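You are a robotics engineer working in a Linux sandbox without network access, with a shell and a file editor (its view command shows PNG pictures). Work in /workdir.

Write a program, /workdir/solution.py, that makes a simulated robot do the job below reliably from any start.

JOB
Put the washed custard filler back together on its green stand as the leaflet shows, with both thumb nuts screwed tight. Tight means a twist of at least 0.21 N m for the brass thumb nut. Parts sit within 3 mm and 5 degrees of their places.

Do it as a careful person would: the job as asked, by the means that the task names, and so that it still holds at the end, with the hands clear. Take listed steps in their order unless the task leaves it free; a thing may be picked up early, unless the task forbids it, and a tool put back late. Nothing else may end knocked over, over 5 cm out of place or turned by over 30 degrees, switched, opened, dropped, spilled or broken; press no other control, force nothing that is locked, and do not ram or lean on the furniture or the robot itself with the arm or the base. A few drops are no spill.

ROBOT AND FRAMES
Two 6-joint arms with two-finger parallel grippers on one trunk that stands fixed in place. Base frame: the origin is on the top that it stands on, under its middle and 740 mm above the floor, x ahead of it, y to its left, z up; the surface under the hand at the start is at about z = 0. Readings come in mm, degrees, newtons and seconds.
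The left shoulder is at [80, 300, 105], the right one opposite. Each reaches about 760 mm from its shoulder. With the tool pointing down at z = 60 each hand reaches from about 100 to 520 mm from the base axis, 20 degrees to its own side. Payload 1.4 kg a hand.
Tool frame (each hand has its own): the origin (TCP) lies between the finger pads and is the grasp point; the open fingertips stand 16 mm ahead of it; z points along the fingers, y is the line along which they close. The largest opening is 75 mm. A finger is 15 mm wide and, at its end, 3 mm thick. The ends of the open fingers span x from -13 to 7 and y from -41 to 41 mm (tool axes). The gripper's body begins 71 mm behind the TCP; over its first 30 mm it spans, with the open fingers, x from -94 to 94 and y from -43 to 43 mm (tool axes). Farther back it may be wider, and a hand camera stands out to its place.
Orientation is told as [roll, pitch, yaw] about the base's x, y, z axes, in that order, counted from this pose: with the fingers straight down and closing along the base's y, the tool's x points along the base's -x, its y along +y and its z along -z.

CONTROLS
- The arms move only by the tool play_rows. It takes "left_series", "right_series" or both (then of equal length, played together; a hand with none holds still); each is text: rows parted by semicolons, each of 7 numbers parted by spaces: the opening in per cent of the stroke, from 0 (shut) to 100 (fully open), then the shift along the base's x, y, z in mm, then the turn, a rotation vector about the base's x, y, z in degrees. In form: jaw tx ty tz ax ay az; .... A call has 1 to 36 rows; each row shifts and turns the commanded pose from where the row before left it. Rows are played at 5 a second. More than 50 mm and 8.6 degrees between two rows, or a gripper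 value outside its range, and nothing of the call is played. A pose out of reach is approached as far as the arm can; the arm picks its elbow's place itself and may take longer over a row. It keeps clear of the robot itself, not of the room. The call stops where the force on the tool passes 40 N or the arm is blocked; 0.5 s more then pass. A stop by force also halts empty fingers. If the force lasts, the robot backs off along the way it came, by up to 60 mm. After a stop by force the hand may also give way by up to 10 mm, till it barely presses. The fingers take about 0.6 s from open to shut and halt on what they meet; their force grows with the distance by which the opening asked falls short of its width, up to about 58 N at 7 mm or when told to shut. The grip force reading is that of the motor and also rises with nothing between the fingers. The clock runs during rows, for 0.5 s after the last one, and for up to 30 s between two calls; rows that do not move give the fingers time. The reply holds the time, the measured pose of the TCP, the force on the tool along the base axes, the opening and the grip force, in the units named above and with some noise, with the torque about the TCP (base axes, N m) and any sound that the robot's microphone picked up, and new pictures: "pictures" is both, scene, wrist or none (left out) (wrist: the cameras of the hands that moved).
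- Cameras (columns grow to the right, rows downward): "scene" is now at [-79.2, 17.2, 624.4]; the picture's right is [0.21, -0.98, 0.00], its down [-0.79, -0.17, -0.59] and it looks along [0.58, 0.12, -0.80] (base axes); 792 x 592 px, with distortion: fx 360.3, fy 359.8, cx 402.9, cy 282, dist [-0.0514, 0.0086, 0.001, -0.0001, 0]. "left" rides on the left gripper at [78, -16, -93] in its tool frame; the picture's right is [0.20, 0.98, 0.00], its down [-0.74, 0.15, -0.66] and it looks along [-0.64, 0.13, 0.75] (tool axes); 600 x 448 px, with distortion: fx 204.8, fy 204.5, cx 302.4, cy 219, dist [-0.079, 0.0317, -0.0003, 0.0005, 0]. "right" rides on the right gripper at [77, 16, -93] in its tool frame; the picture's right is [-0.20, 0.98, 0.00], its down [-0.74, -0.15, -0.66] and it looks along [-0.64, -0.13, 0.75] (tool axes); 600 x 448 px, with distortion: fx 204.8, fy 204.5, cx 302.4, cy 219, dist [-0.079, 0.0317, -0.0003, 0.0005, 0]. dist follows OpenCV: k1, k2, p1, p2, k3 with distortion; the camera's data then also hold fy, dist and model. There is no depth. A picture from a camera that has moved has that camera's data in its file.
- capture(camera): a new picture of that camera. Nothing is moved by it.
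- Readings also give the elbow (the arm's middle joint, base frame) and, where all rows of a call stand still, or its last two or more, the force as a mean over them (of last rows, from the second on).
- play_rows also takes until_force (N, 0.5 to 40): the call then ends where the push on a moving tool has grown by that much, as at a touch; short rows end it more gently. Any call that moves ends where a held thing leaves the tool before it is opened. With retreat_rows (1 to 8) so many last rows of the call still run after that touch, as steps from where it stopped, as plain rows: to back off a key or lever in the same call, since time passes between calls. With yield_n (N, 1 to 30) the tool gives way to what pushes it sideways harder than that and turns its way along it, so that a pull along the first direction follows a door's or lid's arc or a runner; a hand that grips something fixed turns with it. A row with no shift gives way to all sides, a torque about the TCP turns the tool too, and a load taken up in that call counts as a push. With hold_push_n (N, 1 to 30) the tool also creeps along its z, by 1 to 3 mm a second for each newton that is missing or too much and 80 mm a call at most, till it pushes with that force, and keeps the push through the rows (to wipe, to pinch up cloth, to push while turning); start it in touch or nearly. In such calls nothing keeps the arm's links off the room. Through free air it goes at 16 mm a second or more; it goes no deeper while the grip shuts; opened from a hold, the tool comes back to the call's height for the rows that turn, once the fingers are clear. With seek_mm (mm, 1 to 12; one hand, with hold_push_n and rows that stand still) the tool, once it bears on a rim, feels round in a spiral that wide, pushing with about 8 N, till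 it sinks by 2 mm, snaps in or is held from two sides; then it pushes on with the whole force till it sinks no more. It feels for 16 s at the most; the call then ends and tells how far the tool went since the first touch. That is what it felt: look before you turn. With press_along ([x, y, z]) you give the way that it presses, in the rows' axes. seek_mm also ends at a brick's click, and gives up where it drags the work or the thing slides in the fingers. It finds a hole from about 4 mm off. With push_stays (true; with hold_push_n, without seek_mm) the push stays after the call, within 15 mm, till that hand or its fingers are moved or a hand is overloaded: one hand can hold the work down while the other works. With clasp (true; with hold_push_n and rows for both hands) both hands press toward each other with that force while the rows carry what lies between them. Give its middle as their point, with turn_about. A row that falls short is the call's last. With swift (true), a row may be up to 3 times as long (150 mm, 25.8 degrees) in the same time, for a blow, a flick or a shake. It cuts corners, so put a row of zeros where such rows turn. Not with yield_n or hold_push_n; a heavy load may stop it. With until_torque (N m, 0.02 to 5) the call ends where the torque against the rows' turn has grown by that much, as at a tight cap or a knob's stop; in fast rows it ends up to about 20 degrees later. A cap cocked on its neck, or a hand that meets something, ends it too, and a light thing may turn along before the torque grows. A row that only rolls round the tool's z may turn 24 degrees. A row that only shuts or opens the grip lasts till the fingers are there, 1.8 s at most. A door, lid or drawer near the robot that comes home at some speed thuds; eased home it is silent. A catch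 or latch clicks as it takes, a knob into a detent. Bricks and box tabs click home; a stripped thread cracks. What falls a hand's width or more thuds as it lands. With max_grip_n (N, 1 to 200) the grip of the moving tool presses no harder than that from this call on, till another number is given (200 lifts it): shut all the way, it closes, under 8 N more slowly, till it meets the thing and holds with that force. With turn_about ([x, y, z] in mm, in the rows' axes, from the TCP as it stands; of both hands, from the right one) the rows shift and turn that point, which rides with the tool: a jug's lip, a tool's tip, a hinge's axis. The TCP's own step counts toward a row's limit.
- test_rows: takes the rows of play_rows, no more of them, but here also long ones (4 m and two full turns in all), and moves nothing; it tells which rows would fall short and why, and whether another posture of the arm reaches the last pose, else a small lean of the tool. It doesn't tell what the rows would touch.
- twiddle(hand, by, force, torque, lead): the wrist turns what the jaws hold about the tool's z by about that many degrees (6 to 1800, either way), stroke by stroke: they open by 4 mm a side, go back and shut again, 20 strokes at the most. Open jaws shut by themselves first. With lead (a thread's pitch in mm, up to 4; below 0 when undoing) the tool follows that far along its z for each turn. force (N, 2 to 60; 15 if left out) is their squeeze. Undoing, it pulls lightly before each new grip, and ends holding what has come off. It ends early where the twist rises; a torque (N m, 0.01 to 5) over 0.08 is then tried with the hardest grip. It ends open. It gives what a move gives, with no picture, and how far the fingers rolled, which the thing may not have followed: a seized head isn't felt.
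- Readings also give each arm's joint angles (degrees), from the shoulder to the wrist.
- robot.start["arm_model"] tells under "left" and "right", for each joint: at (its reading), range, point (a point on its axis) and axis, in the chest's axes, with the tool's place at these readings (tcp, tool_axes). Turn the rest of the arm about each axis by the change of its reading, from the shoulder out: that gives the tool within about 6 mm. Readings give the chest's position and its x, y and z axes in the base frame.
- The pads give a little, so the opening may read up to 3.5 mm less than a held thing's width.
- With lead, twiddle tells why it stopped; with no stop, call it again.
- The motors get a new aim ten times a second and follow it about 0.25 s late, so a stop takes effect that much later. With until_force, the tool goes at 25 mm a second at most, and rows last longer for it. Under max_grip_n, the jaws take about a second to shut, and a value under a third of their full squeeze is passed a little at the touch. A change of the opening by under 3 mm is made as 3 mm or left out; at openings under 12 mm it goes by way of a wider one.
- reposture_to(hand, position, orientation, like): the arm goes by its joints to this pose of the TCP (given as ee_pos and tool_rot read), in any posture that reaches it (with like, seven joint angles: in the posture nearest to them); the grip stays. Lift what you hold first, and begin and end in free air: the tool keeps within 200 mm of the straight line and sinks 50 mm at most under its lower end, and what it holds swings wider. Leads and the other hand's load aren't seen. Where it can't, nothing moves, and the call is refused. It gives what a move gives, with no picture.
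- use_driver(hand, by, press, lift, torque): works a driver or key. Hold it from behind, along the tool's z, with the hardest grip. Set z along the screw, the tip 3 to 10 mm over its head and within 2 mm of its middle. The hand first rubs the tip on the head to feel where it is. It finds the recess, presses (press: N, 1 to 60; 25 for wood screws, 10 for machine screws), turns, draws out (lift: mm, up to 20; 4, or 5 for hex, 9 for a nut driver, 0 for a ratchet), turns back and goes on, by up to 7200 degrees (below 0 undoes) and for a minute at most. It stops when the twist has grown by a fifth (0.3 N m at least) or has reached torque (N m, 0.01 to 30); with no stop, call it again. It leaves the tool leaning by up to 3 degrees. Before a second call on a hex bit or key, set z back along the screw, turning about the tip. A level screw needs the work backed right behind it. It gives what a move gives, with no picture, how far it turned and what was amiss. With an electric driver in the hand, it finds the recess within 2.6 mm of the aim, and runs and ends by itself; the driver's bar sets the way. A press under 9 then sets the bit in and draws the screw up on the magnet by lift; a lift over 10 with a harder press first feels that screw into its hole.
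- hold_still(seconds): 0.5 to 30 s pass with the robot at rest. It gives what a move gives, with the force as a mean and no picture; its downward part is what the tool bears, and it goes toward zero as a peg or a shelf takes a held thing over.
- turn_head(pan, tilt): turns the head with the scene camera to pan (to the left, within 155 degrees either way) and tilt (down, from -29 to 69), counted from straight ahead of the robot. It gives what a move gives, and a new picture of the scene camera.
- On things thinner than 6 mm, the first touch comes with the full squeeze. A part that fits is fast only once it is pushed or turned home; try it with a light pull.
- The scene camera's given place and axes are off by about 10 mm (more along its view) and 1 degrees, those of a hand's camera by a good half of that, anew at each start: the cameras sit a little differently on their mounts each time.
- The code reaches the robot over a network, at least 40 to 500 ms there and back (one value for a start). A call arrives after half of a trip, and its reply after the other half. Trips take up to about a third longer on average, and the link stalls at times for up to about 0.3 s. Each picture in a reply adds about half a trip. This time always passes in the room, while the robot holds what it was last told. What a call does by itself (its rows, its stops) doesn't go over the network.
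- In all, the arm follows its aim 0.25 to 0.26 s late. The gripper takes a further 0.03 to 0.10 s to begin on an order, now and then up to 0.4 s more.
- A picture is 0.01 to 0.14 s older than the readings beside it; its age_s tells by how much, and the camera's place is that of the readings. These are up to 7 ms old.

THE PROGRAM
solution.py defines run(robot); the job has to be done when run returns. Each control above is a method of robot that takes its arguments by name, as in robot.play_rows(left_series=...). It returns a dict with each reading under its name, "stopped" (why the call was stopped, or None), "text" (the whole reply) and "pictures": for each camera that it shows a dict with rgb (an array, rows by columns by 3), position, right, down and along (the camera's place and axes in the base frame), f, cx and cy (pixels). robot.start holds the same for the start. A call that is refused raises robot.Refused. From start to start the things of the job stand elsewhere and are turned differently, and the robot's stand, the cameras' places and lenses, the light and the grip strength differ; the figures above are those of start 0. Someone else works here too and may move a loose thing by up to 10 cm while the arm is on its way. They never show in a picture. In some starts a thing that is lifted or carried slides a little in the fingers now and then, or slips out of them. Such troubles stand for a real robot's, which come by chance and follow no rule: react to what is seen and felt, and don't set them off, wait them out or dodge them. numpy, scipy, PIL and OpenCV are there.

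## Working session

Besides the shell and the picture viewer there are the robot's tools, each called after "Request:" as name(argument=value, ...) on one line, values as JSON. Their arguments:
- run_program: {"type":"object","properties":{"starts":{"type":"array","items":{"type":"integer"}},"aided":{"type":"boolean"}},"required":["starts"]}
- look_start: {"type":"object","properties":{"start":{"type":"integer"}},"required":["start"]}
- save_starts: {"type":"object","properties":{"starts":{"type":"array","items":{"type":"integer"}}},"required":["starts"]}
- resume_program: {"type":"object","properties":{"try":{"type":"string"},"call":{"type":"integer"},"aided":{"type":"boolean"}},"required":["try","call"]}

Start 0 reads:
time_s: 0.0
left_ee_pos: [397.2, 294.3, 107.3]
left_tool_rot: [-0.7, 0.7, 0.2]
left_ft_force: [-0.1, -0.5, -0.1]
left_moment: [0.01, 0.01, -0.02]
left_opening: 75.0
left_grasp_force: 0.1
left_joint angles: [0.5, 25.1, 0.0, 78.0, 77.6, 89.3, 0.7]
left_elbow: [192.0, 299.0, 344.0]
right_ee_pos: [397.3, -294.3, 120.8]
right_tool_rot: [0.7, 1.4, -0.4]
right_ft_force: [-0.1, 0.7, 0.0]
right_moment: [0.01, -0.01, 0.0]
right_opening: 75.0
right_grasp_force: 0.0
right_joint angles: [0.5, 26.0, 0.0, 73.7, 81.6, 89.2, 0.9]
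right_elbow: [196.0, -298.8, 341.9]
chest position: [0.1, 0.1, 105.1]
chest axes: [[1.0, 0.0, 0.0], [0.0, 1.0, 0.0], [0.0, 0.0, 1.0]]
head pan, tilt: [12.0, 53.5]
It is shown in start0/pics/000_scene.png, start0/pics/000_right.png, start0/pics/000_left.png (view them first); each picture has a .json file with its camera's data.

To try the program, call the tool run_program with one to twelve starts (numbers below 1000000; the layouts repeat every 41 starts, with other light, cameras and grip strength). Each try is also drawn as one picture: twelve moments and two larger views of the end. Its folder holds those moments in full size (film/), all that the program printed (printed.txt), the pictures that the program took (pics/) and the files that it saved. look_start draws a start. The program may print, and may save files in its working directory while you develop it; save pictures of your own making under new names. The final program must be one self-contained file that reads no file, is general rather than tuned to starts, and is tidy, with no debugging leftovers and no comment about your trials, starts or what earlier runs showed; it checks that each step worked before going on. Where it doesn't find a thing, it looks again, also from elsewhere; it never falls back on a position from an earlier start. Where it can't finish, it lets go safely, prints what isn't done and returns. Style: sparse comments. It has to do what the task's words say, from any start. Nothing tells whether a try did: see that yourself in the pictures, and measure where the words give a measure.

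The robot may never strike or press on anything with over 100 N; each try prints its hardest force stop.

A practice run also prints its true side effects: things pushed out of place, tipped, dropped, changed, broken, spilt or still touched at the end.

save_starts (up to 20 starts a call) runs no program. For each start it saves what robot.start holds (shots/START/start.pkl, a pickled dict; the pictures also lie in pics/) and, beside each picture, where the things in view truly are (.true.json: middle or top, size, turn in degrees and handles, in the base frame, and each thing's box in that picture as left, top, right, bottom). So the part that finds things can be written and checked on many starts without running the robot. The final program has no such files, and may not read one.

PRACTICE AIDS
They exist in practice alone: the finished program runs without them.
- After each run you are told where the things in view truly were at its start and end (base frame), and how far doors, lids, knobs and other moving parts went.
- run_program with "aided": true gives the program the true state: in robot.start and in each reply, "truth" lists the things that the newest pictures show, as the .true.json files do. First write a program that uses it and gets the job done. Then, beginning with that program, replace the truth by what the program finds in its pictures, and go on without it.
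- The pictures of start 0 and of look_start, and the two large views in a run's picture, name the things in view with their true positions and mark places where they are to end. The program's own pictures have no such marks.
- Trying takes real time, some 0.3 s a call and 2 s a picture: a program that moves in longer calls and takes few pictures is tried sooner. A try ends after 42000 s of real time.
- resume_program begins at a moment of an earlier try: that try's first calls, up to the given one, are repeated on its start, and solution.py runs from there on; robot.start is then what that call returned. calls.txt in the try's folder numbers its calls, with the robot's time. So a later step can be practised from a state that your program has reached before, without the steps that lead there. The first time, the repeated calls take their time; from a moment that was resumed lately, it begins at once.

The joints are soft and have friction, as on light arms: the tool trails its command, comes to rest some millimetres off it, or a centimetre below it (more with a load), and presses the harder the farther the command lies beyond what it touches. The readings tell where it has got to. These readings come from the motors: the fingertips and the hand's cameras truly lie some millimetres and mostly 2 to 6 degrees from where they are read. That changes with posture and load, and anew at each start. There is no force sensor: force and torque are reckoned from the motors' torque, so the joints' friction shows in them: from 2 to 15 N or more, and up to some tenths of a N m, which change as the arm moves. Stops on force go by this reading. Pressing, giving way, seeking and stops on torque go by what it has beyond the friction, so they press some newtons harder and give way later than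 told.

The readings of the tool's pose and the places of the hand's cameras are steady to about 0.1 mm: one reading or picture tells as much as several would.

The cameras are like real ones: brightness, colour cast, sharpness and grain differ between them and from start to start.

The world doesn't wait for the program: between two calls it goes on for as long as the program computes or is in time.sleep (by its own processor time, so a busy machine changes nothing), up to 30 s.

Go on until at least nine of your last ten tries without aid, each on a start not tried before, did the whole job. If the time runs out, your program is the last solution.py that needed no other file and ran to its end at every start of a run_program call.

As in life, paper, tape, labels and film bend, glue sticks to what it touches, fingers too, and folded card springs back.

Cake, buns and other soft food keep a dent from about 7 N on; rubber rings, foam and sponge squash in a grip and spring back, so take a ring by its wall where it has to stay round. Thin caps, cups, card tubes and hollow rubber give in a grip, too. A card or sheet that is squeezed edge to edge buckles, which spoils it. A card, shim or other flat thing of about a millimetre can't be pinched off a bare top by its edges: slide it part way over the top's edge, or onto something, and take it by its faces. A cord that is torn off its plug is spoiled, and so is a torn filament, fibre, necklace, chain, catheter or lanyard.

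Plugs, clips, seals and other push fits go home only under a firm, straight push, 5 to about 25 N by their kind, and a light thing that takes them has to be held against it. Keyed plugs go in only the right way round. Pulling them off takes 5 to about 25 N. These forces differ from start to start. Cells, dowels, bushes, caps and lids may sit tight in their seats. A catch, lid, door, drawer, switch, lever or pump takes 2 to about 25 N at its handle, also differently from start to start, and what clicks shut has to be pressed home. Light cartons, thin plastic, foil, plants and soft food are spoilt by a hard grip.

```bash
cd /workdir; ls -laR . | head -50; cat start0/pics/*.json; nproc; free -g
```

```text
.:
total 16
drwxr-xr-x  4 agent agent 4096 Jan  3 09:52 .
drwxr-xr-x 22 root  root  4096 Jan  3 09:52 ..
drwxr-xr-x  2 agent agent 4096 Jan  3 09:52 pics
drwxr-xr-x  3 agent agent 4096 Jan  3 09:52 start0

./pics:
total 8
drwxr-xr-x 2 agent agent 4096 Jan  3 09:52 .
drwxr-xr-x 4 agent agent 4096 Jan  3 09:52 ..

./start0:
total 12
drwxr-xr-x 3 agent agent 4096 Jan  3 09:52 .
drwxr-xr-x 4 agent agent 4096 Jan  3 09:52 ..
drwxr-xr-x 2 agent agent 4096 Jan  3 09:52 pics

./start0/pics:
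total 1280
drwxr-xr-x 2 agent agent   4096 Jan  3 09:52 .
drwxr-xr-x 3 agent agent   4096 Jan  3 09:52 ..
-rw-r--r-- 1 agent agent    273 Jan  1  1970 000_left.json
-rw-r--r-- 1 agent agent 329345 Jan  1  1970 000_left.png
-rw-r--r-- 1 agent agent    275 Jan  1  1970 000_right.json
-rw-r--r-- 1 agent agent 353712 Jan  1  1970 000_right.png
-rw-r--r-- 1 agent agent    272 Jan  1  1970 000_scene.json
-rw-r--r-- 1 agent agent 598306 Jan  1  1970 000_scene.png
{"position": [322.0, 278.6, 202.5], "right": [-0.2068, 0.9783, -0.009], "down": [0.7462, 0.1637, 0.6453], "along": [0.6328, 0.1267, -0.7639], "f": 204.8, "cx": 302.4, "cy": 219.0, "fy": 204.5, "dist": [-0.079, 0.0317, -0.0003, 0.0005, 0], "model": "radial", "age_s": 0.027}{"position": [322.2, -279.2, 217.0], "right": [0.2104, 0.9776, 0.0081], "down": [0.7532, -0.1674, 0.6362], "along": [0.6233, -0.1278, -0.7715], "f": 204.8, "cx": 302.4, "cy": 219.0, "fy": 204.5, "dist": [-0.079, 0.0317, -0.0003, 0.0005, 0], "model": "radial", "age_s": 0.016}{"position": [-79.2, 17.2, 624.4], "right": [0.2074, -0.9783, 0.0], "down": [-0.7865, -0.1667, -0.5947], "along": [0.5818, 0.1233, -0.8039], "f": 360.3, "cx": 402.9, "cy": 282.0, "fy": 359.8, "dist": [-0.0514, 0.0086, 0.001, -0.0001, 0], "model": "radial", "age_s": 0.045}2
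               total        used        free      shared  buff/cache   available
Mem:               3           0           3           0           0           3
Swap:              0           0           0
```

View /workdir/start0/pics/000_scene.png

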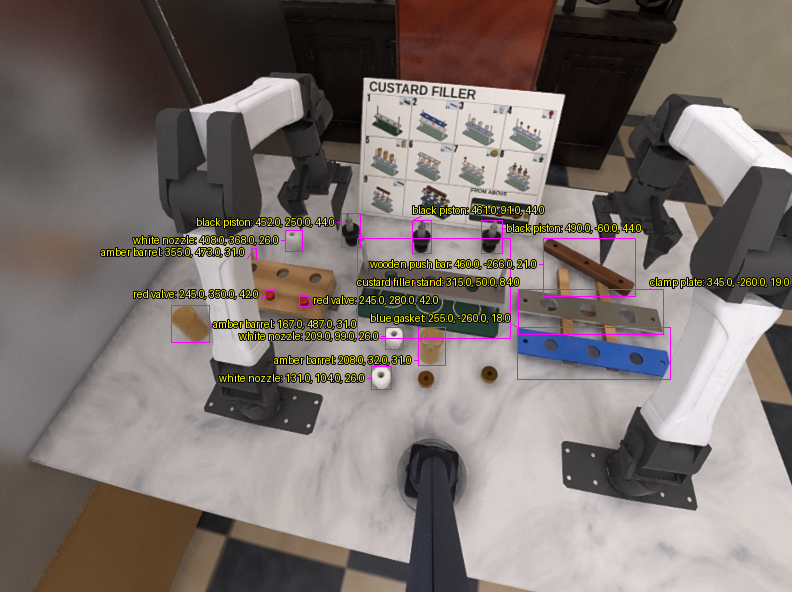

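View /workdir/start0/pics/000_right.png

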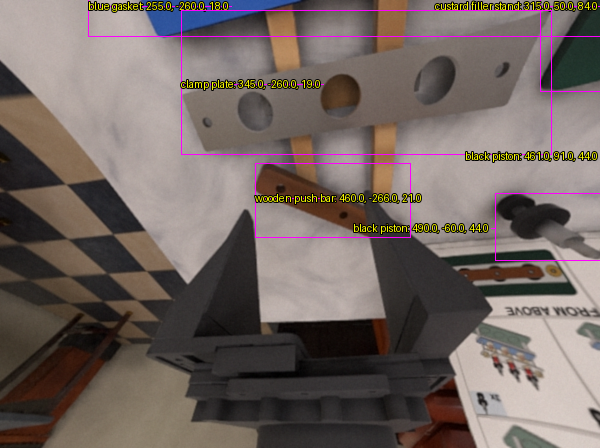

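View /workdir/start0/pics/000_left.png

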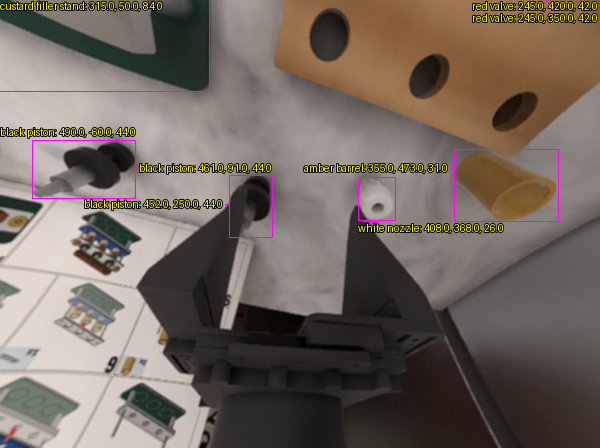

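Request:
save_starts(starts=[0,1,2,3,4,5,6,7,8,9,10,11,12,13,14,15,16,17,18,19])

```text
shots/0: start.pkl, pics/000_scene.true.json, pics/000_right.true.json, pics/000_left.true.json
shots/1: start.pkl, pics/000_scene.true.json, pics/000_right.true.json, pics/000_left.true.json
shots/2: start.pkl, pics/000_scene.true.json, pics/000_right.true.json, pics/000_left.true.json
shots/3: start.pkl, pics/000_scene.true.json, pics/000_right.true.json, pics/000_left.true.json
shots/4: start.pkl, pics/000_scene.true.json, pics/000_right.true.json, pics/000_left.true.json
shots/5: start.pkl, pics/000_scene.true.json, pics/000_right.true.json, pics/000_left.true.json
shots/6: start.pkl, pics/000_scene.true.json, pics/000_right.true.json, pics/000_left.true.json
shots/7: start.pkl, pics/000_scene.true.json, pics/000_right.true.json, pics/000_left.true.json
shots/8: start.pkl, pics/000_scene.true.json, pics/000_right.true.json, pics/000_left.true.json
shots/9: start.pkl, pics/000_scene.true.json, pics/000_right.true.json, pics/000_left.true.json
shots/10: start.pkl, pics/000_scene.true.json, pics/000_right.true.json, pics/000_left.true.json
shots/11: start.pkl, pics/000_scene.true.json, pics/000_right.true.json, pics/000_left.true.json
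shots/12: start.pkl, pics/000_scene.true.json, pics/000_right.true.json, pics/000_left.true.json
shots/13: start.pkl, pics/000_scene.true.json, pics/000_right.true.json, pics/000_left.true.json
shots/14: start.pkl, pics/000_scene.true.json, pics/000_right.true.json, pics/000_left.true.json
shots/15: start.pkl, pics/000_scene.true.json, pics/000_right.true.json, pics/000_left.true.json
shots/16: start.pkl, pics/000_scene.true.json, pics/000_right.true.json, pics/000_left.true.json
shots/17: start.pkl, pics/000_scene.true.json, pics/000_right.true.json, pics/000_left.true.json
shots/18: start.pkl, pics/000_scene.true.json, pics/000_right.true.json, pics/000_left.true.json
shots/19: start.pkl, pics/000_scene.true.json, pics/000_right.true.json, pics/000_left.true.json
```

Request:
look_start(start=1)

```text
time_s: 0.0
left_ee_pos: [397.6, 294.2, 109.4]
left_tool_rot: [-0.8, 0.6, 0.3]
left_ft_force: [0.3, 0.3, 0.4]
left_moment: [-0.04, 0.02, 0.02]
left_opening: 74.9
left_grasp_force: 0.0
left_joint angles: [0.5, 25.1, 0.0, 77.5, 78.0, 89.2, 0.8]
left_elbow: [192.1, 299.0, 344.0]
right_ee_pos: [398.0, -295.0, 120.9]
right_tool_rot: [0.5, 1.4, -0.1]
right_ft_force: [0.5, 0.1, 0.4]
right_moment: [-0.03, 0.01, 0.04]
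right_opening: 74.9
right_grasp_force: 0.1
right_joint angles: [0.5, 26.0, 0.0, 73.7, 81.6, 89.5, 0.7]
right_elbow: [196.1, -299.0, 342.1]
chest position: [0.0, 0.1, 104.9]
chest axes: [[1.0, 0.0, 0.0], [0.0, 1.0, 0.0], [0.0, 0.0, 1.0]]
head pan, tilt: [1.5, 64.0]
pictures: runs/002_start1/pics/000_scene.png, runs/002_start1/pics/000_right.png, runs/002_start1/pics/000_left.png
```

```bash
cd /workdir; ls shots/0 shots/0/pics; cat shots/0/pics/000_scene.true.json; echo; python3 -c "
import pickle
d=pickle.load(open('shots/0/start.pkl','rb'))
for k,v in d.items():
    if k=='pictures':
        for c,p in v.items(): print(c,{a:(b if a!='rgb' else b.shape) for a,b in p.items()})
    else: print(k,repr(v))
"; python3 -c "import cv2,scipy,numpy,sys; print(cv2.__version__,scipy.__version__,numpy.__version__,sys.version)"; pip list 2>/dev/null
```

```text
shots/0:
pics
start.pkl

shots/0/pics:
000_left.json
000_left.png
000_left.true.json
000_right.json
000_right.png
000_right.true.json
000_scene.json
000_scene.png
000_scene.true.json
{"time_s": 0.0, "things": [{"name": "custard filler stand", "centre": [315.0, 50.0, 84.0], "size": [280.0, 110.0, 168.0], "yaw": -90.0, "tilt": 0, "foot_top_z": [0.0, 168.0], "box": [357, 238, 510, 338]}, {"name": "white nozzle", "centre": [408.0, 368.0, 26.0], "size": [32.0, 32.0, 51.0], "yaw": 17.0, "tilt": 0, "foot_top_z": [0.0, 51.0], "box": [285, 230, 302, 251]}, {"name": "white nozzle", "centre": [209.0, 99.0, 26.0], "size": [32.0, 32.0, 51.0], "yaw": -172.0, "tilt": 0, "foot_top_z": [0.0, 51.0], "box": [385, 327, 403, 349]}, {"name": "white nozzle", "centre": [131.0, 104.0, 26.0], "size": [32.0, 32.0, 51.0], "yaw": -152.0, "tilt": 0, "foot_top_z": [0.0, 51.0], "box": [371, 366, 391, 389]}, {"name": "blue gasket", "centre": [255.0, -260.0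, 18.0], "size": [272.0, 52.0, 4.0], "yaw": -90.0, "tilt": 0, "foot_top_z": [16.0, 20.0], "box": [517, 327, 670, 379]}, {"name": "red valve", "centre": [245.0, 420.0, 42.0], "size": [18.0, 18.0, 35.0], "yaw": -90.0, "tilt": 0, "foot_top_z": [24.0, 59.0]}, {"name": "red valve", "centre": [245.0, 350.0, 42.0], "size": [18.0, 18.0, 35.0], "yaw": -90.0, "tilt": 0, "foot_top_z": [24.0, 59.0], "box": [265, 290, 275, 301]}, {"name": "red valve", "centre": [245.0, 280.0, 42.0], "size": [18.0, 18.0, 35.0], "yaw": -90.0, "tilt": 0, "foot_top_z": [24.0, 59.0], "box": [299, 296, 309, 306]}, {"name": "amber barrel", "centre": [355.0, 473.0, 31.0], "size": [43.0, 43.0, 62.0], "yaw": 30.0, "tilt": 0, "foot_top_z": [0.0, 62.0], "box": [251, 248, 256, 259]}, {"name": "amber barrel", "centre": [208.0, 32.0, 31.0], "size": [43.0, 43.0, 62.0], "yaw": 175.0, "tilt": 0, "foot_top_z": [0.0, 62.0], "box": [418, 327, 445, 365]}, {"name": "amber barrel", "centre": [167.0, 487.0, 31.0], "size": [43.0, 43.0, 62.0], "yaw": -76.0, "tilt": 0, "foot_top_z": [0.0, 62.0], "box": [171, 305, 209, 342]}, {"name": "clamp plate", "centre": [345.0, -260.0, 19.0], "size": [272.0, 52.0, 6.0], "yaw": -90.0, "tilt": 0, "foot_top_z": [16.0, 22.0], "box": [518, 289, 663, 334]}, {"name": "wooden push bar", "centre": [460.0, -266.0, 21.0], "size": [200.0, 28.0, 18.0], "yaw": 52.0, "tilt": 9, "foot_top_z": [-1.0, 44.0], "box": [543, 238, 635, 296]}, {"name": "black piston", "centre": [490.0, -60.0, 44.0], "size": [42.0, 42.0, 87.0], "yaw": -4.0, "tilt": 0, "foot_top_z": [0.0, 87.0], "box": [481, 220, 502, 253]}, {"name": "black piston", "centre": [452.0, 250.0, 44.0], "size": [42.0, 42.0, 87.0], "yaw": -57.0, "tilt": 0, "foot_top_z": [0.0, 87.0], "box": [341, 213, 360, 247]}, {"name": "black piston", "centre": [461.0,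 91.0, 44.0], "size": [42.0, 42.0, 87.0], "yaw": 20.0, "tilt": 0, "foot_top_z": [0.0, 87.0], "box": [412, 220, 431, 253]}]}
stopped None
text 'time_s: 0.0\nleft_ee_pos: [397.2, 294.3, 107.3]\nleft_tool_rot: [-0.7, 0.7, 0.2]\nleft_ft_force: [-0.1, -0.5, -0.1]\nleft_moment: [0.01, 0.01, -0.02]\nleft_opening: 75.0\nleft_grasp_force: 0.1\nleft_joint angles: [0.5, 25.1, 0.0, 78.0, 77.6, 89.3, 0.7]\nleft_elbow: [192.0, 299.0, 344.0]\nright_ee_pos: [397.3, -294.3, 120.8]\nright_tool_rot: [0.7, 1.4, -0.4]\nright_ft_force: [-0.1, 0.7, 0.0]\nright_moment: [0.01, -0.01, 0.0]\nright_opening: 75.0\nright_grasp_force: 0.0\nright_joint angles: [0.5, 26.0, 0.0, 73.7, 81.6, 89.2, 0.9]\nright_elbow: [196.0, -298.8, 341.9]\nchest position: [0.1, 0.1, 105.1]\nchest axes: [[1.0, 0.0, 0.0], [0.0, 1.0, 0.0], [0.0, 0.0, 1.0]]\nhead pan, tilt: [12.0, 53.5]'
time_s 0.0
left_ee_pos [397.2, 294.3, 107.3]
left_tool_rot [-0.7, 0.7, 0.2]
left_ft_force [-0.1, -0.5, -0.1]
left_moment [0.01, 0.01, -0.02]
left_opening 75.0
left_grasp_force 0.1
left_joint angles [0.5, 25.1, 0.0, 78.0, 77.6, 89.3, 0.7]
left_elbow [192.0, 299.0, 344.0]
right_ee_pos [397.3, -294.3, 120.8]
right_tool_rot [0.7, 1.4, -0.4]
right_ft_force [-0.1, 0.7, 0.0]
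right_moment [0.01, -0.01, 0.0]
right_opening 75.0
right_grasp_force 0.0
right_joint angles [0.5, 26.0, 0.0, 73.7, 81.6, 89.2, 0.9]
right_elbow [196.0, -298.8, 341.9]
chest position [0.1, 0.1, 105.1]
chest axes [[1.0, 0.0, 0.0], [0.0, 1.0, 0.0], [0.0, 0.0, 1.0]]
head pan, tilt [12.0, 53.5]
scene {'position': array([-79.2,  17.2, 624.4]), 'right': array([ 0.2074, -0.9783,  0.    ]), 'down': array([-0.7865, -0.1667, -0.5947]), 'along': array([ 0.5818,  0.1233, -0.8039]), 'f': 360.3, 'cx': 402.9, 'cy': 282.0, 'fy': 359.8, 'dist': array([-0.0514,  0.0086,  0.001 , -0.0001,  0.    ]), 'model': 'radial', 'age_s': 0.045, 'rgb': (592, 792, 3)}
right {'position': array([ 322.2, -279.2,  217. ]), 'right': array([0.2104, 0.9776, 0.0081]), 'down': array([ 0.7532, -0.1674,  0.6362]), 'along': array([ 0.6233, -0.1278, -0.7715]), 'f': 204.8, 'cx': 302.4, 'cy': 219.0, 'fy': 204.5, 'dist': array([-0.079 ,  0.0317, -0.0003,  0.0005,  0.    ]), 'model': 'radial', 'age_s': 0.016, 'rgb': (448, 600, 3)}
left {'position': array([322. , 278.6, 202.5]), 'right': array([-0.2068,  0.9783, -0.009 ]), 'down': array([0.7462, 0.1637, 0.6453]), 'along': array([ 0.6328,  0.1267, -0.7639]), 'f': 204.8, 'cx': 302.4, 'cy': 219.0, 'fy': 204.5, 'dist': array([-0.079 ,  0.0317, -0.0003,  0.0005,  0.    ]), 'model': 'radial', 'age_s': 0.027, 'rgb': (448, 600, 3)}
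arm_model {'left': {'at': [0.53, 25.09, 0.0, 78.04, 77.58, 89.28, 0.75], 'range': [[-148.0, 173.0], [-88.0, 118.0], [0.0, 0.0], [2.0, 175.0], [-88.0, 88.0], [2.0, 178.0], [-118.0, 118.0]], 'point': [[60.0, 300.0, -40.9], [80.0, 299.8, 0.0], [80.0, 299.8, 0.0], [191.9, 298.8, 239.1], [444.2, 296.4, 241.9], [482.7, 296.1, 167.4], [442.8, 296.0, 132.6]], 'axis': [[0.0, 0.0, -1.0], [0.0092, 1.0, 0.0], [0.0, 0.0, 0.0], [0.0092, 1.0, 0.0], [0.0092, 1.0, 0.0], [0.9999, -0.0092, -0.0124], [0.0125, 0.0125, 0.9998]], 'slides': [False, False, False, False, False, False, False], 'tcp': [397.2, 294.2, 2.2], 'tool_axes': [[-0.9999, -0.0038, 0.0125], [-0.004, 0.9999, -0.0124], [-0.0125, -0.0125, -0.9998]]}, 'right': {'at': [0.48, 26.0, 0.0, 73.74, 81.64, 89.24, 0.9], 'range': [[-148.0, 173.0], [-88.0, 118.0], [0.0, 0.0], [2.0, 175.0], [-88.0, 88.0], [2.0, 178.0], [-118.0, 118.0]], 'point': [[60.0, -300.0, -40.9], [80.0, -299.8, 0.0], [80.0, -299.8, 0.0], [195.7, -298.8, 237.3], [447.3, -296.7, 255.0], [485.0, -296.4, 180.0], [444.7, -296.3, 145.7]], 'axis': [[0.0, 0.0, 1.0], [-0.0084, 1.0, 0.0], [0.0, 0.0, 0.0], [-0.0084, 1.0, 0.0], [-0.0084, 1.0, 0.0], [-0.9997, -0.0084, 0.0242], [-0.0243, 0.0131, -0.9996]], 'slides': [False, False, False, False, False, False, False], 'tcp': [397.5, -294.3, 15.8], 'tool_axes': [[-0.9997, 0.0074, 0.0244], [0.0077, 0.9999, 0.0129], [-0.0243, 0.0131, -0.9996]]}}
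4.12.0 1.16.1 2.3.5 3.13.15 (main, Aug  5 2026, 12:25:43) [GCC 15.3.0]
```

View /workdir/runs/002_start1/pics/000_scene.png

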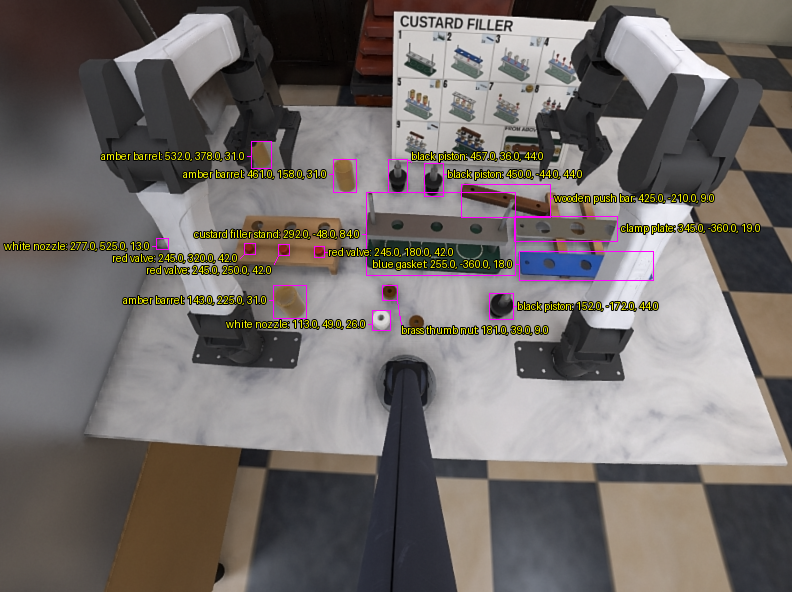

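Request:
save_starts(starts=[20,21,22,23,24,25,26,27,28,29,30,31,32,33,34,35,36,37,38,39])

```text
shots/20: start.pkl, pics/000_scene.true.json, pics/000_right.true.json, pics/000_left.true.json
shots/21: start.pkl, pics/000_scene.true.json, pics/000_right.true.json, pics/000_left.true.json
shots/22: start.pkl, pics/000_scene.true.json, pics/000_right.true.json, pics/000_left.true.json
shots/23: start.pkl, pics/000_scene.true.json, pics/000_right.true.json, pics/000_left.true.json
shots/24: start.pkl, pics/000_scene.true.json, pics/000_right.true.json, pics/000_left.true.json
shots/25: start.pkl, pics/000_scene.true.json, pics/000_right.true.json, pics/000_left.true.json
shots/26: start.pkl, pics/000_scene.true.json, pics/000_right.true.json, pics/000_left.true.json
shots/27: start.pkl, pics/000_scene.true.json, pics/000_right.true.json, pics/000_left.true.json
shots/28: start.pkl, pics/000_scene.true.json, pics/000_right.true.json, pics/000_left.true.json
shots/29: start.pkl, pics/000_scene.true.json, pics/000_right.true.json, pics/000_left.true.json
shots/30: start.pkl, pics/000_scene.true.json, pics/000_right.true.json, pics/000_left.true.json
shots/31: start.pkl, pics/000_scene.true.json, pics/000_right.true.json, pics/000_left.true.json
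shots/32: start.pkl, pics/000_scene.true.json, pics/000_right.true.json, pics/000_left.true.json
shots/33: start.pkl, pics/000_scene.true.json, pics/000_right.true.json, pics/000_left.true.json
shots/34: start.pkl, pics/000_scene.true.json, pics/000_right.true.json, pics/000_left.true.json
shots/35: start.pkl, pics/000_scene.true.json, pics/000_right.true.json, pics/000_left.true.json
shots/36: start.pkl, pics/000_scene.true.json, pics/000_right.true.json, pics/000_left.true.json
shots/37: start.pkl, pics/000_scene.true.json, pics/000_right.true.json, pics/000_left.true.json
shots/38: start.pkl, pics/000_scene.true.json, pics/000_right.true.json, pics/000_left.true.json
shots/39: start.pkl, pics/000_scene.true.json, pics/000_right.true.json, pics/000_left.true.json
```

Request:
save_starts(starts=[40,41,42,43,44,45])

```text
shots/40: start.pkl, pics/000_scene.true.json, pics/000_right.true.json, pics/000_left.true.json
shots/41: start.pkl, pics/000_scene.true.json, pics/000_right.true.json, pics/000_left.true.json
shots/42: start.pkl, pics/000_scene.true.json, pics/000_right.true.json, pics/000_left.true.json
shots/43: start.pkl, pics/000_scene.true.json, pics/000_right.true.json, pics/000_left.true.json
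shots/44: start.pkl, pics/000_scene.true.json, pics/000_right.true.json, pics/000_left.true.json
shots/45: start.pkl, pics/000_scene.true.json, pics/000_right.true.json, pics/000_left.true.json
```

```bash
cd /workdir; cat > tab.py <<'E'
import json,glob,sys
def things(s):
    out={}
    for c in ['scene','left','right']:
        try: d=json.load(open(f'shots/{s}/pics/000_{c}.true.json'))
        except: continue
        for t in d['things']:
            out[(t['name'],tuple(t['centre']))]=t
    return sorted(out.values(),key=lambda t:t['name'])
if __name__=='__main__':
  for s in map(int,sys.argv[1:]):
    print('==',s)
    for t in things(s):
        print('  ',t['name'],[int(x) for x in t['centre']],[int(x) for x in t['size']],t['yaw'],t['tilt'],t['foot_top_z'],{k:v for k,v in t.items() if k not in('name','centre','size','yaw','tilt','foot_top_z','box')} or '')
E
python3 tab.py 0 1 2 3 4 5 6
```

```text
== 0
   amber barrel [355, 473, 31] [43, 43, 62] 30.0 0 [0.0, 62.0] 
   amber barrel [208, 32, 31] [43, 43, 62] 175.0 0 [0.0, 62.0] 
   amber barrel [167, 487, 31] [43, 43, 62] -76.0 0 [0.0, 62.0] 
   black piston [490, -60, 44] [42, 42, 87] -4.0 0 [0.0, 87.0] 
   black piston [452, 250, 44] [42, 42, 87] -57.0 0 [0.0, 87.0] 
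   black piston [461, 91, 44] [42, 42, 87] 20.0 0 [0.0, 87.0] 
   blue gasket [255, -260, 18] [272, 52, 4] -90.0 0 [16.0, 20.0] 
   clamp plate [345, -260, 19] [272, 52, 6] -90.0 0 [16.0, 22.0] 
   custard filler stand [315, 50, 84] [280, 110, 168] -90.0 0 [0.0, 168.0] 
   red valve [245, 420, 42] [18, 18, 35] -90.0 0 [24.0, 59.0] 
   red valve [245, 350, 42] [18, 18, 35] -90.0 0 [24.0, 59.0] 
   red valve [245, 280, 42] [18, 18, 35] -90.0 0 [24.0, 59.0] 
   white nozzle [408, 368, 26] [32, 32, 51] 17.0 0 [0.0, 51.0] 
   white nozzle [209, 99, 26] [32, 32, 51] -172.0 0 [0.0, 51.0] 
   white nozzle [131, 104, 26] [32, 32, 51] -152.0 0 [0.0, 51.0] 
   wooden push bar [460, -266, 21] [200, 28, 18] 52.0 9 [-1.0, 44.0] 
== 1
   amber barrel [143, 225, 31] [43, 43, 62] 39.0 0 [0.0, 62.0] 
   amber barrel [532, 378, 31] [43, 43, 62] 48.0 0 [0.0, 62.0] 
   amber barrel [461, 158, 31] [43, 43, 62] 75.0 0 [0.0, 62.0] 
   black piston [450, -44, 44] [42, 42, 87] -107.0 0 [0.0, 87.0] 
   black piston [457, 36, 44] [42, 42, 87] 154.0 0 [0.0, 87.0] 
   black piston [152, -172, 44] [42, 42, 87] 22.0 0 [0.0, 87.0] 
   blue gasket [255, -360, 18] [272, 52, 4] -90.0 0 [16.0, 20.0] 
   brass thumb nut [181, 39, 9] [28, 28, 17] -82.0 0 [0.0, 17.0] 
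   clamp plate [345, -360, 19] [272, 52, 6] -90.0 0 [16.0, 22.0] 
   custard filler stand [292, -48, 84] [280, 110, 168] -91.0 0 [0.0, 168.0] 
   red valve [245, 320, 42] [18, 18, 35] -90.0 0 [24.0, 59.0] 
   red valve [245, 250, 42] [18, 18, 35] -90.0 0 [24.0, 59.0] 
   red valve [245, 180, 42] [18, 18, 35] -90.0 0 [24.0, 59.0] 
   white nozzle [113, 49, 26] [32, 32, 51] 99.0 0 [0.0, 51.0] 
   white nozzle [277, 525, 13] [32, 32, 51] 39.0 78 [-12.0, 37.0] 
   wooden push bar [425, -210, 9] [200, 28, 18] 75.0 0 [0.0, 18.0] 
== 2
   amber barrel [523, 273, 31] [43, 43, 62] 100.0 0 [0.0, 62.0] 
   amber barrel [408, 291, 31] [43, 43, 62] 145.0 0 [0.0, 62.0] 
   amber barrel [164, 549, 31] [43, 43, 62] 98.0 0 [0.0, 62.0] 
   black piston [154, 171, 44] [42, 42, 87] 138.0 0 [0.0, 87.0] 
   black piston [534, 140, 44] [42, 42, 87] -143.0 0 [0.0, 87.0] 
   black piston [122, -38, 44] [42, 42, 87] 20.0 0 [0.0, 87.0] 
   blue gasket [305, -210, 18] [272, 52, 4] -90.0 0 [16.0, 20.0] 
   clamp plate [395, -210, 19] [272, 52, 6] -90.0 0 [16.0, 22.0] 
   custard filler stand [357, 86, 84] [280, 110, 168] -92.0 0 [0.0, 168.0] 
   red valve [295, 470, 42] [18, 18, 35] -90.0 0 [24.0, 59.0] 
   red valve [295, 400, 42] [18, 18, 35] -90.0 0 [24.0, 59.0] 
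   red valve [295, 330, 42] [18, 18, 35] -90.0 0 [24.0, 59.0] 
   white nozzle [233, 226, 26] [32, 32, 51] 178.0 0 [0.0, 51.0] 
   white nozzle [151, 276, 26] [32, 32, 51] -92.0 0 [0.0, 51.0] 
   white nozzle [153, 427, 26] [32, 32, 51] 143.0 0 [0.0, 51.0] 
   wooden push bar [549, -74, 9] [200, 28, 18] 88.0 0 [0.0, 18.0] 
== 3
   amber barrel [433, 472, 31] [43, 43, 62] 68.0 0 [0.0, 62.0] 
   amber barrel [539, 359, 31] [43, 43, 62] -7.0 0 [0.0, 62.0] 
   amber barrel [216, 396, 31] [43, 43, 62] 10.0 0 [0.0, 62.0] 
   black piston [459, 290, 44] [42, 42, 87] -104.0 0 [0.0, 87.0] 
   black piston [116, 87, 44] [42, 42, 87] 50.0 0 [0.0, 87.0] 
   black piston [162, -35, 44] [42, 42, 87] 66.0 0 [0.0, 87.0] 
   blue gasket [305, -310, 18] [272, 52, 4] -90.0 0 [16.0, 20.0] 
   clamp plate [395, -310, 19] [272, 52, 6] -90.0 0 [16.0, 22.0] 
   custard filler stand [367, 4, 84] [280, 110, 168] -89.0 0 [0.0, 168.0] 
   red valve [295, 370, 42] [18, 18, 35] -90.0 0 [24.0, 59.0] 
   red valve [295, 300, 42] [18, 18, 35] -90.0 0 [24.0, 59.0] 
   red valve [295, 230, 42] [18, 18, 35] -90.0 0 [24.0, 59.0] 
   white nozzle [193, 185, 26] [32, 32, 51] -61.0 0 [0.0, 51.0] 
   white nozzle [482, 168, 26] [32, 32, 51] -133.0 0 [0.0, 51.0] 
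   white nozzle [477, 8, 26] [32, 32, 51] -113.0 0 [0.0, 51.0] 
   wooden push bar [209, -228, 9] [200, 28, 18] -56.0 0 [0.0, 18.0] 
== 4
   amber barrel [516, 145, 31] [43, 43, 62] -49.0 0 [0.0, 62.0] 
   amber barrel [483, 314, 31] [43, 43, 62] -112.0 0 [0.0, 62.0] 
   amber barrel [414, 117, 31] [43, 43, 62] 33.0 0 [0.0, 62.0] 
   black piston [516, -39, 44] [42, 42, 87] 119.0 0 [0.0, 87.0] 
   black piston [533, -315, 44] [42, 42, 87] -117.0 0 [0.0, 87.0] 
   black piston [495, -179, 44] [42, 42, 87] -37.0 0 [0.0, 87.0] 
   blue gasket [305, -410, 18] [272, 52, 4] -90.0 0 [16.0, 20.0] 
   clamp plate [395, -410, 19] [272, 52, 6] -90.0 0 [16.0, 22.0] 
   custard filler stand [363, -105, 84] [280, 110, 168] -96.0 0 [0.0, 168.0] 
   red valve [295, 270, 42] [18, 18, 35] -90.0 0 [24.0, 59.0] 
   red valve [295, 200, 42] [18, 18, 35] -90.0 0 [24.0, 59.0] 
   red valve [295, 130, 42] [18, 18, 35] -90.0 0 [24.0, 59.0] 
   white nozzle [304, 380, 26] [32, 32, 51] 108.0 0 [0.0, 51.0] 
   white nozzle [185, -102, 26] [32, 32, 51] -83.0 0 [0.0, 51.0] 
   white nozzle [148, -6, 26] [32, 32, 51] 125.0 0 [0.0, 51.0] 
   wooden push bar [546, -452, 20] [200, 28, 18] -6.0 6 [0.0, 40.0] 
== 5
   amber barrel [454, 262, 31] [43, 43, 62] -55.0 0 [0.0, 62.0] 
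   amber barrel [161, -4, 31] [43, 43, 62] 7.0 0 [0.0, 62.0] 
   amber barrel [338, 359, 31] [43, 43, 62] 129.0 0 [0.0, 62.0] 
   black piston [492, -150, 44] [42, 42, 87] -108.0 0 [0.0, 87.0] 
   black piston [493, -285, 44] [42, 42, 87] 105.0 0 [0.0, 87.0] 
   black piston [230, -249, 44] [42, 42, 87] 3.0 0 [0.0, 87.0] 
   blue gasket [305, -410, 18] [272, 52, 4] -90.0 0 [16.0, 20.0] 
   clamp plate [395, -410, 19] [272, 52, 6] -90.0 0 [16.0, 22.0] 
   custard filler stand [363, -80, 84] [280, 110, 168] -83.0 0 [0.0, 168.0] 
   red valve [295, 270, 42] [18, 18, 35] -90.0 0 [24.0, 59.0] 
   red valve [295, 200, 42] [18, 18, 35] -90.0 0 [24.0, 59.0] 
   red valve [295, 130, 42] [18, 18, 35] -90.0 0 [24.0, 59.0] 
   white nozzle [272, 320, 26] [32, 32, 51] 9.0 0 [0.0, 51.0] 
   white nozzle [523, 111, 26] [32, 32, 51] -87.0 0 [0.0, 51.0] 
   white nozzle [172, 212, 26] [32, 32, 51] -100.0 0 [0.0, 51.0] 
   wooden push bar [534, -420, 20] [200, 28, 18] -142.0 8 [-1.0, 41.0] 
== 6
   amber barrel [437, 593, 31] [43, 43, 62] 86.0 0 [0.0, 62.0] 
   amber barrel [229, 330, 31] [43, 43, 62] 39.0 0 [0.0, 62.0] 
   amber barrel [468, 332, 31] [43, 43, 62] 52.0 0 [0.0, 62.0] 
   black piston [456, 526, 44] [42, 42, 87] 127.0 0 [0.0, 87.0] 
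   black piston [231, 176, 44] [42, 42, 87] 16.0 0 [0.0, 87.0] 
   black piston [147, 149, 44] [42, 42, 87] 83.0 0 [0.0, 87.0] 
   blue gasket [305, -110, 18] [272, 52, 4] -90.0 0 [16.0, 20.0] 
   clamp plate [395, -110, 19] [272, 52, 6] -90.0 0 [16.0, 22.0] 
   custard filler stand [365, 200, 84] [280, 110, 168] -90.0 0 [0.0, 168.0] 
   red valve [295, 570, 42] [18, 18, 35] -90.0 0 [24.0, 59.0] 
   red valve [295, 500, 42] [18, 18, 35] -90.0 0 [24.0, 59.0] 
   red valve [295, 430, 42] [18, 18, 35] -90.0 0 [24.0, 59.0] 
   white nozzle [422, 428, 26] [32, 32, 51] 77.0 0 [0.0, 51.0] 
   white nozzle [229, 407, 26] [32, 32, 51] -180.0 0 [0.0, 51.0] 
   white nozzle [321, 684, 26] [32, 32, 51] 118.0 0 [0.0, 51.0] 
   wooden push bar [468, 53, 9] [200, 28, 18] 84.0 0 [0.0, 18.0] 
```

```bash
cd /workdir; python3 -c "
import cv2
im=cv2.imread('shots/0/pics/000_scene.png')
c=im[60:400,160:690]
cv2.imwrite('/tmp/a.png',cv2.resize(c,None,fx=3,fy=3,interpolation=cv2.INTER_CUBIC))
"
python3 - <<'E'
import sys; sys.path.insert(0,'/workdir')
import os; os.chdir('/workdir')
from tab import things
for s in range(46):
    T=things(s)
    g=lambda n:[t for t in T if n in t['name']]
    f=lambda t:'(%d,%d%s)'%(t['centre'][0],t['centre'][1],(' T%d'%t['tilt'] if t['tilt'] else ''))
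    print(s,'S',[f(t)+str(t['yaw']) for t in g('stand')],'G',[f(t) for t in g('gasket')],'V',[f(t) for t in g('valve')][:3],'bar',[f(t)+str(t['yaw']) for t in g('bar')][-1:], )
    print('     N',*[f(t) for t in g('nozzle')],'B',*[f(t) for t in g('barrel')],'P',*[f(t) for t in g('piston')],'nut',*[f(t) for t in g('nut')], 'other',set(t['name'] for t in T if not any(k in t['name'] for k in ['stand','gasket','valve','push bar','nozzle','barrel','piston','nut','clamp'])) or '')
E
```

```text
0 S ['(315,50)-90.0'] G ['(255,-260)'] V ['(245,420)', '(245,350)', '(245,280)'] bar ['(460,-266 T9)52.0']
     N (408,368) (209,99) (131,104) B (355,473) (208,32) (167,487) P (490,-60) (452,250) (461,91) nut other 
1 S ['(292,-48)-91.0'] G ['(255,-360)'] V ['(245,320)', '(245,250)', '(245,180)'] bar ['(425,-210)75.0']
     N (113,49) (277,525 T78) B (143,225) (532,378) (461,158) P (450,-44) (457,36) (152,-172) nut (181,39) other 
2 S ['(357,86)-92.0'] G ['(305,-210)'] V ['(295,470)', '(295,400)', '(295,330)'] bar ['(549,-74)88.0']
     N (233,226) (151,276) (153,427) B (523,273) (408,291) (164,549) P (154,171) (534,140) (122,-38) nut other 
3 S ['(367,4)-89.0'] G ['(305,-310)'] V ['(295,370)', '(295,300)', '(295,230)'] bar ['(209,-228)-56.0']
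     N (193,185) (482,168) (477,8) B (433,472) (539,359) (216,396) P (459,290) (116,87) (162,-35) nut other 
4 S ['(363,-105)-96.0'] G ['(305,-410)'] V ['(295,270)', '(295,200)', '(295,130)'] bar ['(546,-452 T6)-6.0']
     N (304,380) (185,-102) (148,-6) B (516,145) (483,314) (414,117) P (516,-39) (533,-315) (495,-179) nut other 
5 S ['(363,-80)-83.0'] G ['(305,-410)'] V ['(295,270)', '(295,200)', '(295,130)'] bar ['(534,-420 T8)-142.0']
     N (272,320) (523,111) (172,212) B (454,262) (161,-4) (338,359) P (492,-150) (493,-285) (230,-249) nut other 
6 S ['(365,200)-90.0'] G ['(305,-110)'] V ['(295,570)', '(295,500)', '(295,430)'] bar ['(468,53)84.0']
     N (422,428) (229,407) (321,684) B (437,593) (229,330) (468,332) P (456,526) (231,176) (147,149) nut other 
7 S ['(315,250)-90.0'] G ['(255,-60)'] V ['(245,620)', '(245,550)', '(245,480)'] bar ['(470,-124)42.0']
     N (304,688) (481,613) (298,433) B (71,486) (369,463) (550,490) P (433,191) (176,216) (168,368) nut other 
8 S ['(277,-158)-175.0'] G ['(305,-410)'] V ['(295,270)', '(295,200)', '(295,130)'] bar ['(558,-466)-168.0']
     N (83,153) (543,11) (387,76 T78) B (399,359) (579,169) (150,45) P (531,-186) (208,-299) (469,-86) nut other 
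9 S ['(315,-50)-90.0'] G ['(255,-360)'] V ['(245,320)', '(245,250)', '(245,180)'] bar ['(412,-247 T6)95.0']
     N (28,168) (491,-70) B (461,209) (210,129) (109,-87) P (447,285) (208,-134) (180,25) nut (115,82) other 
10 S ['(360,226)-91.0'] G ['(190,15)'] V ['(295,570)', '(295,500)', '(295,430)'] bar ['(109,97)-76.0']
     N (520,541) (466,356) (229,377) B (555,657) (350,680) (434,465) P (232,274) (583,-73) (494,49) nut other 
11 S ['(365,0)-90.0'] G ['(305,-310)'] V ['(295,370)', '(295,300)', '(295,230)'] bar ['(544,-266)-91.0']
     N (487,387) (150,271) (177,-22) B (459,312) (439,235) (215,274) P (484,-206) (513,-123) (266,22) nut other 
12 S ['(350,192)-94.0'] G ['(305,-110)'] V ['(295,570)', '(295,500)', '(295,430)'] bar ['(536,-156 T6)-55.0']
     N (239,449) (191,308) (183,113) B (86,520) (401,436) (556,459) P (239,234) (452,69) (545,283) nut other 
13 S ['(248,20)97.0'] G ['(255,-310)'] V ['(245,370)', '(245,300)', '(245,230)'] bar ['(490,-97 T9)-91.0']
     N (487,134) (400,86) (523,287) B (247,468) (425,411) (157,259) P (110,129) (422,-41) (420,-160) nut other 
14 S ['(358,87)-91.0'] G ['(305,-210)'] V ['(295,470)', '(295,400)', '(295,330)'] bar ['(475,-210)-90.0']
     N (124,136) (533,522) B (598,505) (476,319) (403,312) P (170,293) (236,179) (578,-223) nut (195,-28) other 
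15 S ['(420,101)71.0'] G ['(305,-210)'] V ['(295,470)', '(295,400)', '(295,330)'] bar ['(576,-159 T7)175.0']
     N (90,154) (471,501) (136,421) B (240,372) (427,316) (505,431) P (508,301) (235,25) (479,-223) nut other 
16 S ['(344,213)-99.0'] G ['(305,-110)'] V ['(295,570)', '(295,500)', '(295,430)'] bar ['(212,-37)-76.0']
     N (429,536) (236,534) (223,176) B (464,371) (507,560) (544,386) P (124,462) (162,110) (468,267) nut other 
17 S ['(360,-107)-87.0'] G ['(305,-410)'] V ['(295,270)', '(295,200)', '(295,130)'] bar ['(463,-301 T6)-83.0']
     N (614,206) (223,-14) (207,-99) B (437,352) (525,101) (514,203) P (378,79) (545,-180) (194,-338) nut other 
18 S ['(352,84)-89.0'] G ['(305,-210)'] V ['(295,470)', '(295,400)', '(295,330)'] bar ['(516,-288)-130.0']
     N (275,263) (286,553) (224,144) B (452,370) (170,218) (459,138) P (488,220) (509,292) (470,0) nut other 
19 S ['(298,-38)93.0'] G ['(255,-360)'] V ['(245,320)', '(245,250)', '(245,180)'] bar ['(468,-285 T90)-82.0']
     N (464,424) (166,-20) (595,287) B (238,405) (376,396) (489,252) P (405,28) (142,-107) (433,148) nut other 
20 S ['(361,24)-89.0'] G ['(305,-310)'] V ['(295,370)', '(295,300)', '(295,230)'] bar ['(566,-301)13.0']
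     N (253,20) (355,422) (482,-1) B (452,343) (471,-97) (492,99) P (205,238) (160,57) (543,-106) nut other 
21 S ['(347,14)-90.0'] G ['(305,-310)'] V ['(295,370)', '(295,300)', '(295,230)'] bar ['(558,-343)80.0']
     N (380,473) (120,136) (538,247) B (237,229) (527,347) (203,101) P (447,133) (508,-147) (410,292) nut other 
22 S ['(375,202)-88.0'] G ['(305,-110)'] V ['(295,570)', '(295,500)', '(295,430)'] bar ['(518,-149 T45)-118.0']
     N (175,315) (190,519) (541,568) B (516,384) (139,405) (357,684) P (482,469) (490,233) (276,298) nut other 
23 S ['(372,-113)-90.0'] G ['(305,-410)'] V ['(295,270)', '(295,200)', '(295,130)'] bar ['(525,-415 T43)-106.0']
     N (193,43) (441,198) (81,2) B (288,362) (256,-89) (522,-183) P (402,129) (498,-38) (484,39) nut other 
24 S ['(361,2)-93.0'] G ['(305,-310)'] V ['(295,370)', '(295,300)', '(295,230)'] bar ['(475,-310)-90.0']
     N (637,302) (149,311) (538,-42) B (485,448) (249,122) (252,482) P (582,-260) (510,69) (469,-74) nut other 
25 S ['(357,221)-88.0'] G ['(305,-110)'] V ['(295,570)', '(295,500)', '(295,430)'] bar ['(483,-61)-110.0']
     N (505,367) (345,660) (140,536) B (88,461) (467,448) (224,327) P (517,213) (224,52) (494,107) nut other 
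26 S ['(308,-51)-91.0'] G ['(255,-360)'] V ['(245,320)', '(245,250)', '(245,180)'] bar ['(485,-422)21.0']
     N (541,368) (392,319) (205,-37) B (395,220) (469,30) (94,83) P (419,117) (436,-209) (179,-197) nut other 
27 S ['(350,176)-86.0'] G ['(255,-160)'] V ['(245,520)', '(245,450)'] bar ['(515,-188 T6)143.0']
     N (469,379) (77,434 T78) (225,123) B (84,560) (276,633) (136,180) P (497,78) (442,-38) nut (460,139) (67,67) other 
28 S ['(350,248)-82.0'] G ['(255,-60)'] V ['(245,620)', '(245,550)', '(245,480)'] bar ['(488,-133)94.0']
     N (415,648) (494,217) (137,608) B (75,534) (491,514) (377,451) P (481,387) (466,140) (486,53) nut other 
29 S ['(393,17)-91.0'] G ['(305,-310)'] V ['(295,370)', '(295,300)', '(295,230)'] bar ['(581,-288)22.0']
     N (382,474) (547,94) (224,-31) B (453,217) (220,452) (206,281) P (230,92) (431,297) (524,-117) nut other 
30 S ['(344,6)-83.0'] G ['(255,-310)'] V ['(245,370)', '(245,300)', '(245,230)'] bar ['(195,-204)-87.0']
     N (446,398) (199,29) (74,63) B (353,244) (392,491) (598,305) P (469,128) (452,256) (160,170) nut other 
31 S ['(313,-18)-88.0'] G ['(255,-360)'] V ['(245,320)', '(245,250)', '(245,180)'] bar ['(498,-387 T7)126.0']
     N (418,130) (249,400) (421,-138) B (388,324) (185,141) (540,223) P (362,210) (167,27) (75,-92) nut other 
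32 S ['(379,-110)-90.0'] G ['(305,-410)'] V ['(295,270)', '(295,200)', '(295,130)'] bar ['(485,-383)100.0']
     N (267,369) (451,371) (155,202) B (62,122) (228,35) (476,190) P (539,-123) (472,79) (234,-236) nut other 
33 S ['(356,5)-90.0'] G ['(305,-310)'] V ['(295,370)', '(295,300)', '(295,230)'] bar ['(516,-296)88.0']
     N (479,115) (241,-70) (172,328) B (487,419) (173,423) (426,341) P (478,41) (144,54) (185,-261) nut other 
34 S ['(339,217)-91.0'] G ['(305,-110)'] V ['(295,570)', '(295,500)', '(295,430)'] bar ['(541,-153 T6)180.0']
     N (146,457) (118,539) (505,90) B (633,531) (441,595) (457,425) P (475,243) (127,105) (235,178) nut other 
35 S ['(388,113)-87.0'] G ['(305,-210)'] V ['(295,470)', '(295,400)', '(295,330)'] bar ['(468,-288 T7)90.0']
     N (413,584) (224,82) (191,422) B (532,211) (493,98) (216,320) P (539,312) (191,229) (523,32) nut other 
36 S ['(368,117)-88.0'] G ['(305,-210)'] V ['(295,470)', '(295,400)', '(295,330)'] bar ['(534,-212)89.0']
     N (148,194) (418,470) (247,429) B (472,574) (151,297) (482,185) P (494,270) (423,331) (267,-7) nut other 
37 S ['(356,33)-93.0'] G ['(305,-310)'] V ['(295,370)', '(295,300)', '(295,230)'] bar ['(218,-200)98.0']
     N (675,259) (480,230) (513,399) B (431,387) (301,500) (166,159) P (496,-150) (157,-11) (463,-386) nut other 
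38 S ['(363,93)-89.0'] G ['(305,-210)'] V ['(295,470)', '(295,400)', '(295,330)'] bar ['(538,-181)23.0']
     N (252,523) (517,534) (479,14) B (197,255) (365,575) (416,332) P (536,363) (524,162) (529,-82) nut other 
39 S ['(320,237)-94.0'] G ['(255,-60)'] V ['(245,620)', '(245,550)', '(245,480)'] bar ['(441,-23)115.0']
     N (422,414) (467,270) (468,664) B (465,528) (88,618) (384,698) P (493,456) (380,484) (449,157) nut other 
40 S ['(398,7)-91.0'] G ['(305,-310)'] V ['(295,370)', '(295,300)', '(295,230)'] bar ['(494,-400 T7)107.0']
     N (580,283) (234,184) (509,119) B (164,176) (271,449) (405,288) P (198,72) (264,-104) (490,-187) nut other 
41 S ['(315,50)-90.0'] G ['(255,-260)'] V ['(245,420)', '(245,350)', '(245,280)'] bar ['(460,-266 T9)52.0']
     N (408,368) (209,99) (131,104) B (355,473) (208,32) (167,487) P (490,-60) (452,250) (461,91) nut other 
42 S ['(292,-48)-91.0'] G ['(255,-360)'] V ['(245,320)', '(245,250)', '(245,180)'] bar ['(425,-210)75.0']
     N (113,49) (277,525 T78) B (143,225) (532,378) (461,158) P (450,-44) (457,36) (152,-172) nut (181,39) other 
43 S ['(357,86)-92.0'] G ['(305,-210)'] V ['(295,470)', '(295,400)', '(295,330)'] bar ['(549,-74)88.0']
     N (233,226) (151,276) (153,427) B (523,273) (408,291) (164,549) P (154,171) (534,140) (122,-38) nut other 
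44 S ['(367,4)-89.0'] G ['(305,-310)'] V ['(295,370)', '(295,300)', '(295,230)'] bar ['(209,-228)-56.0']
     N (193,185) (482,168) (477,8) B (433,472) (539,359) (216,396) P (459,290) (116,87) (162,-35) nut other 
45 S ['(363,-105)-96.0'] G ['(305,-410)'] V ['(295,270)', '(295,200)', '(295,130)'] bar ['(546,-452 T6)-6.0']
     N (304,380) (185,-102) (148,-6) B (516,145) (483,314) (414,117) P (516,-39) (533,-315) (495,-179) nut other 
```

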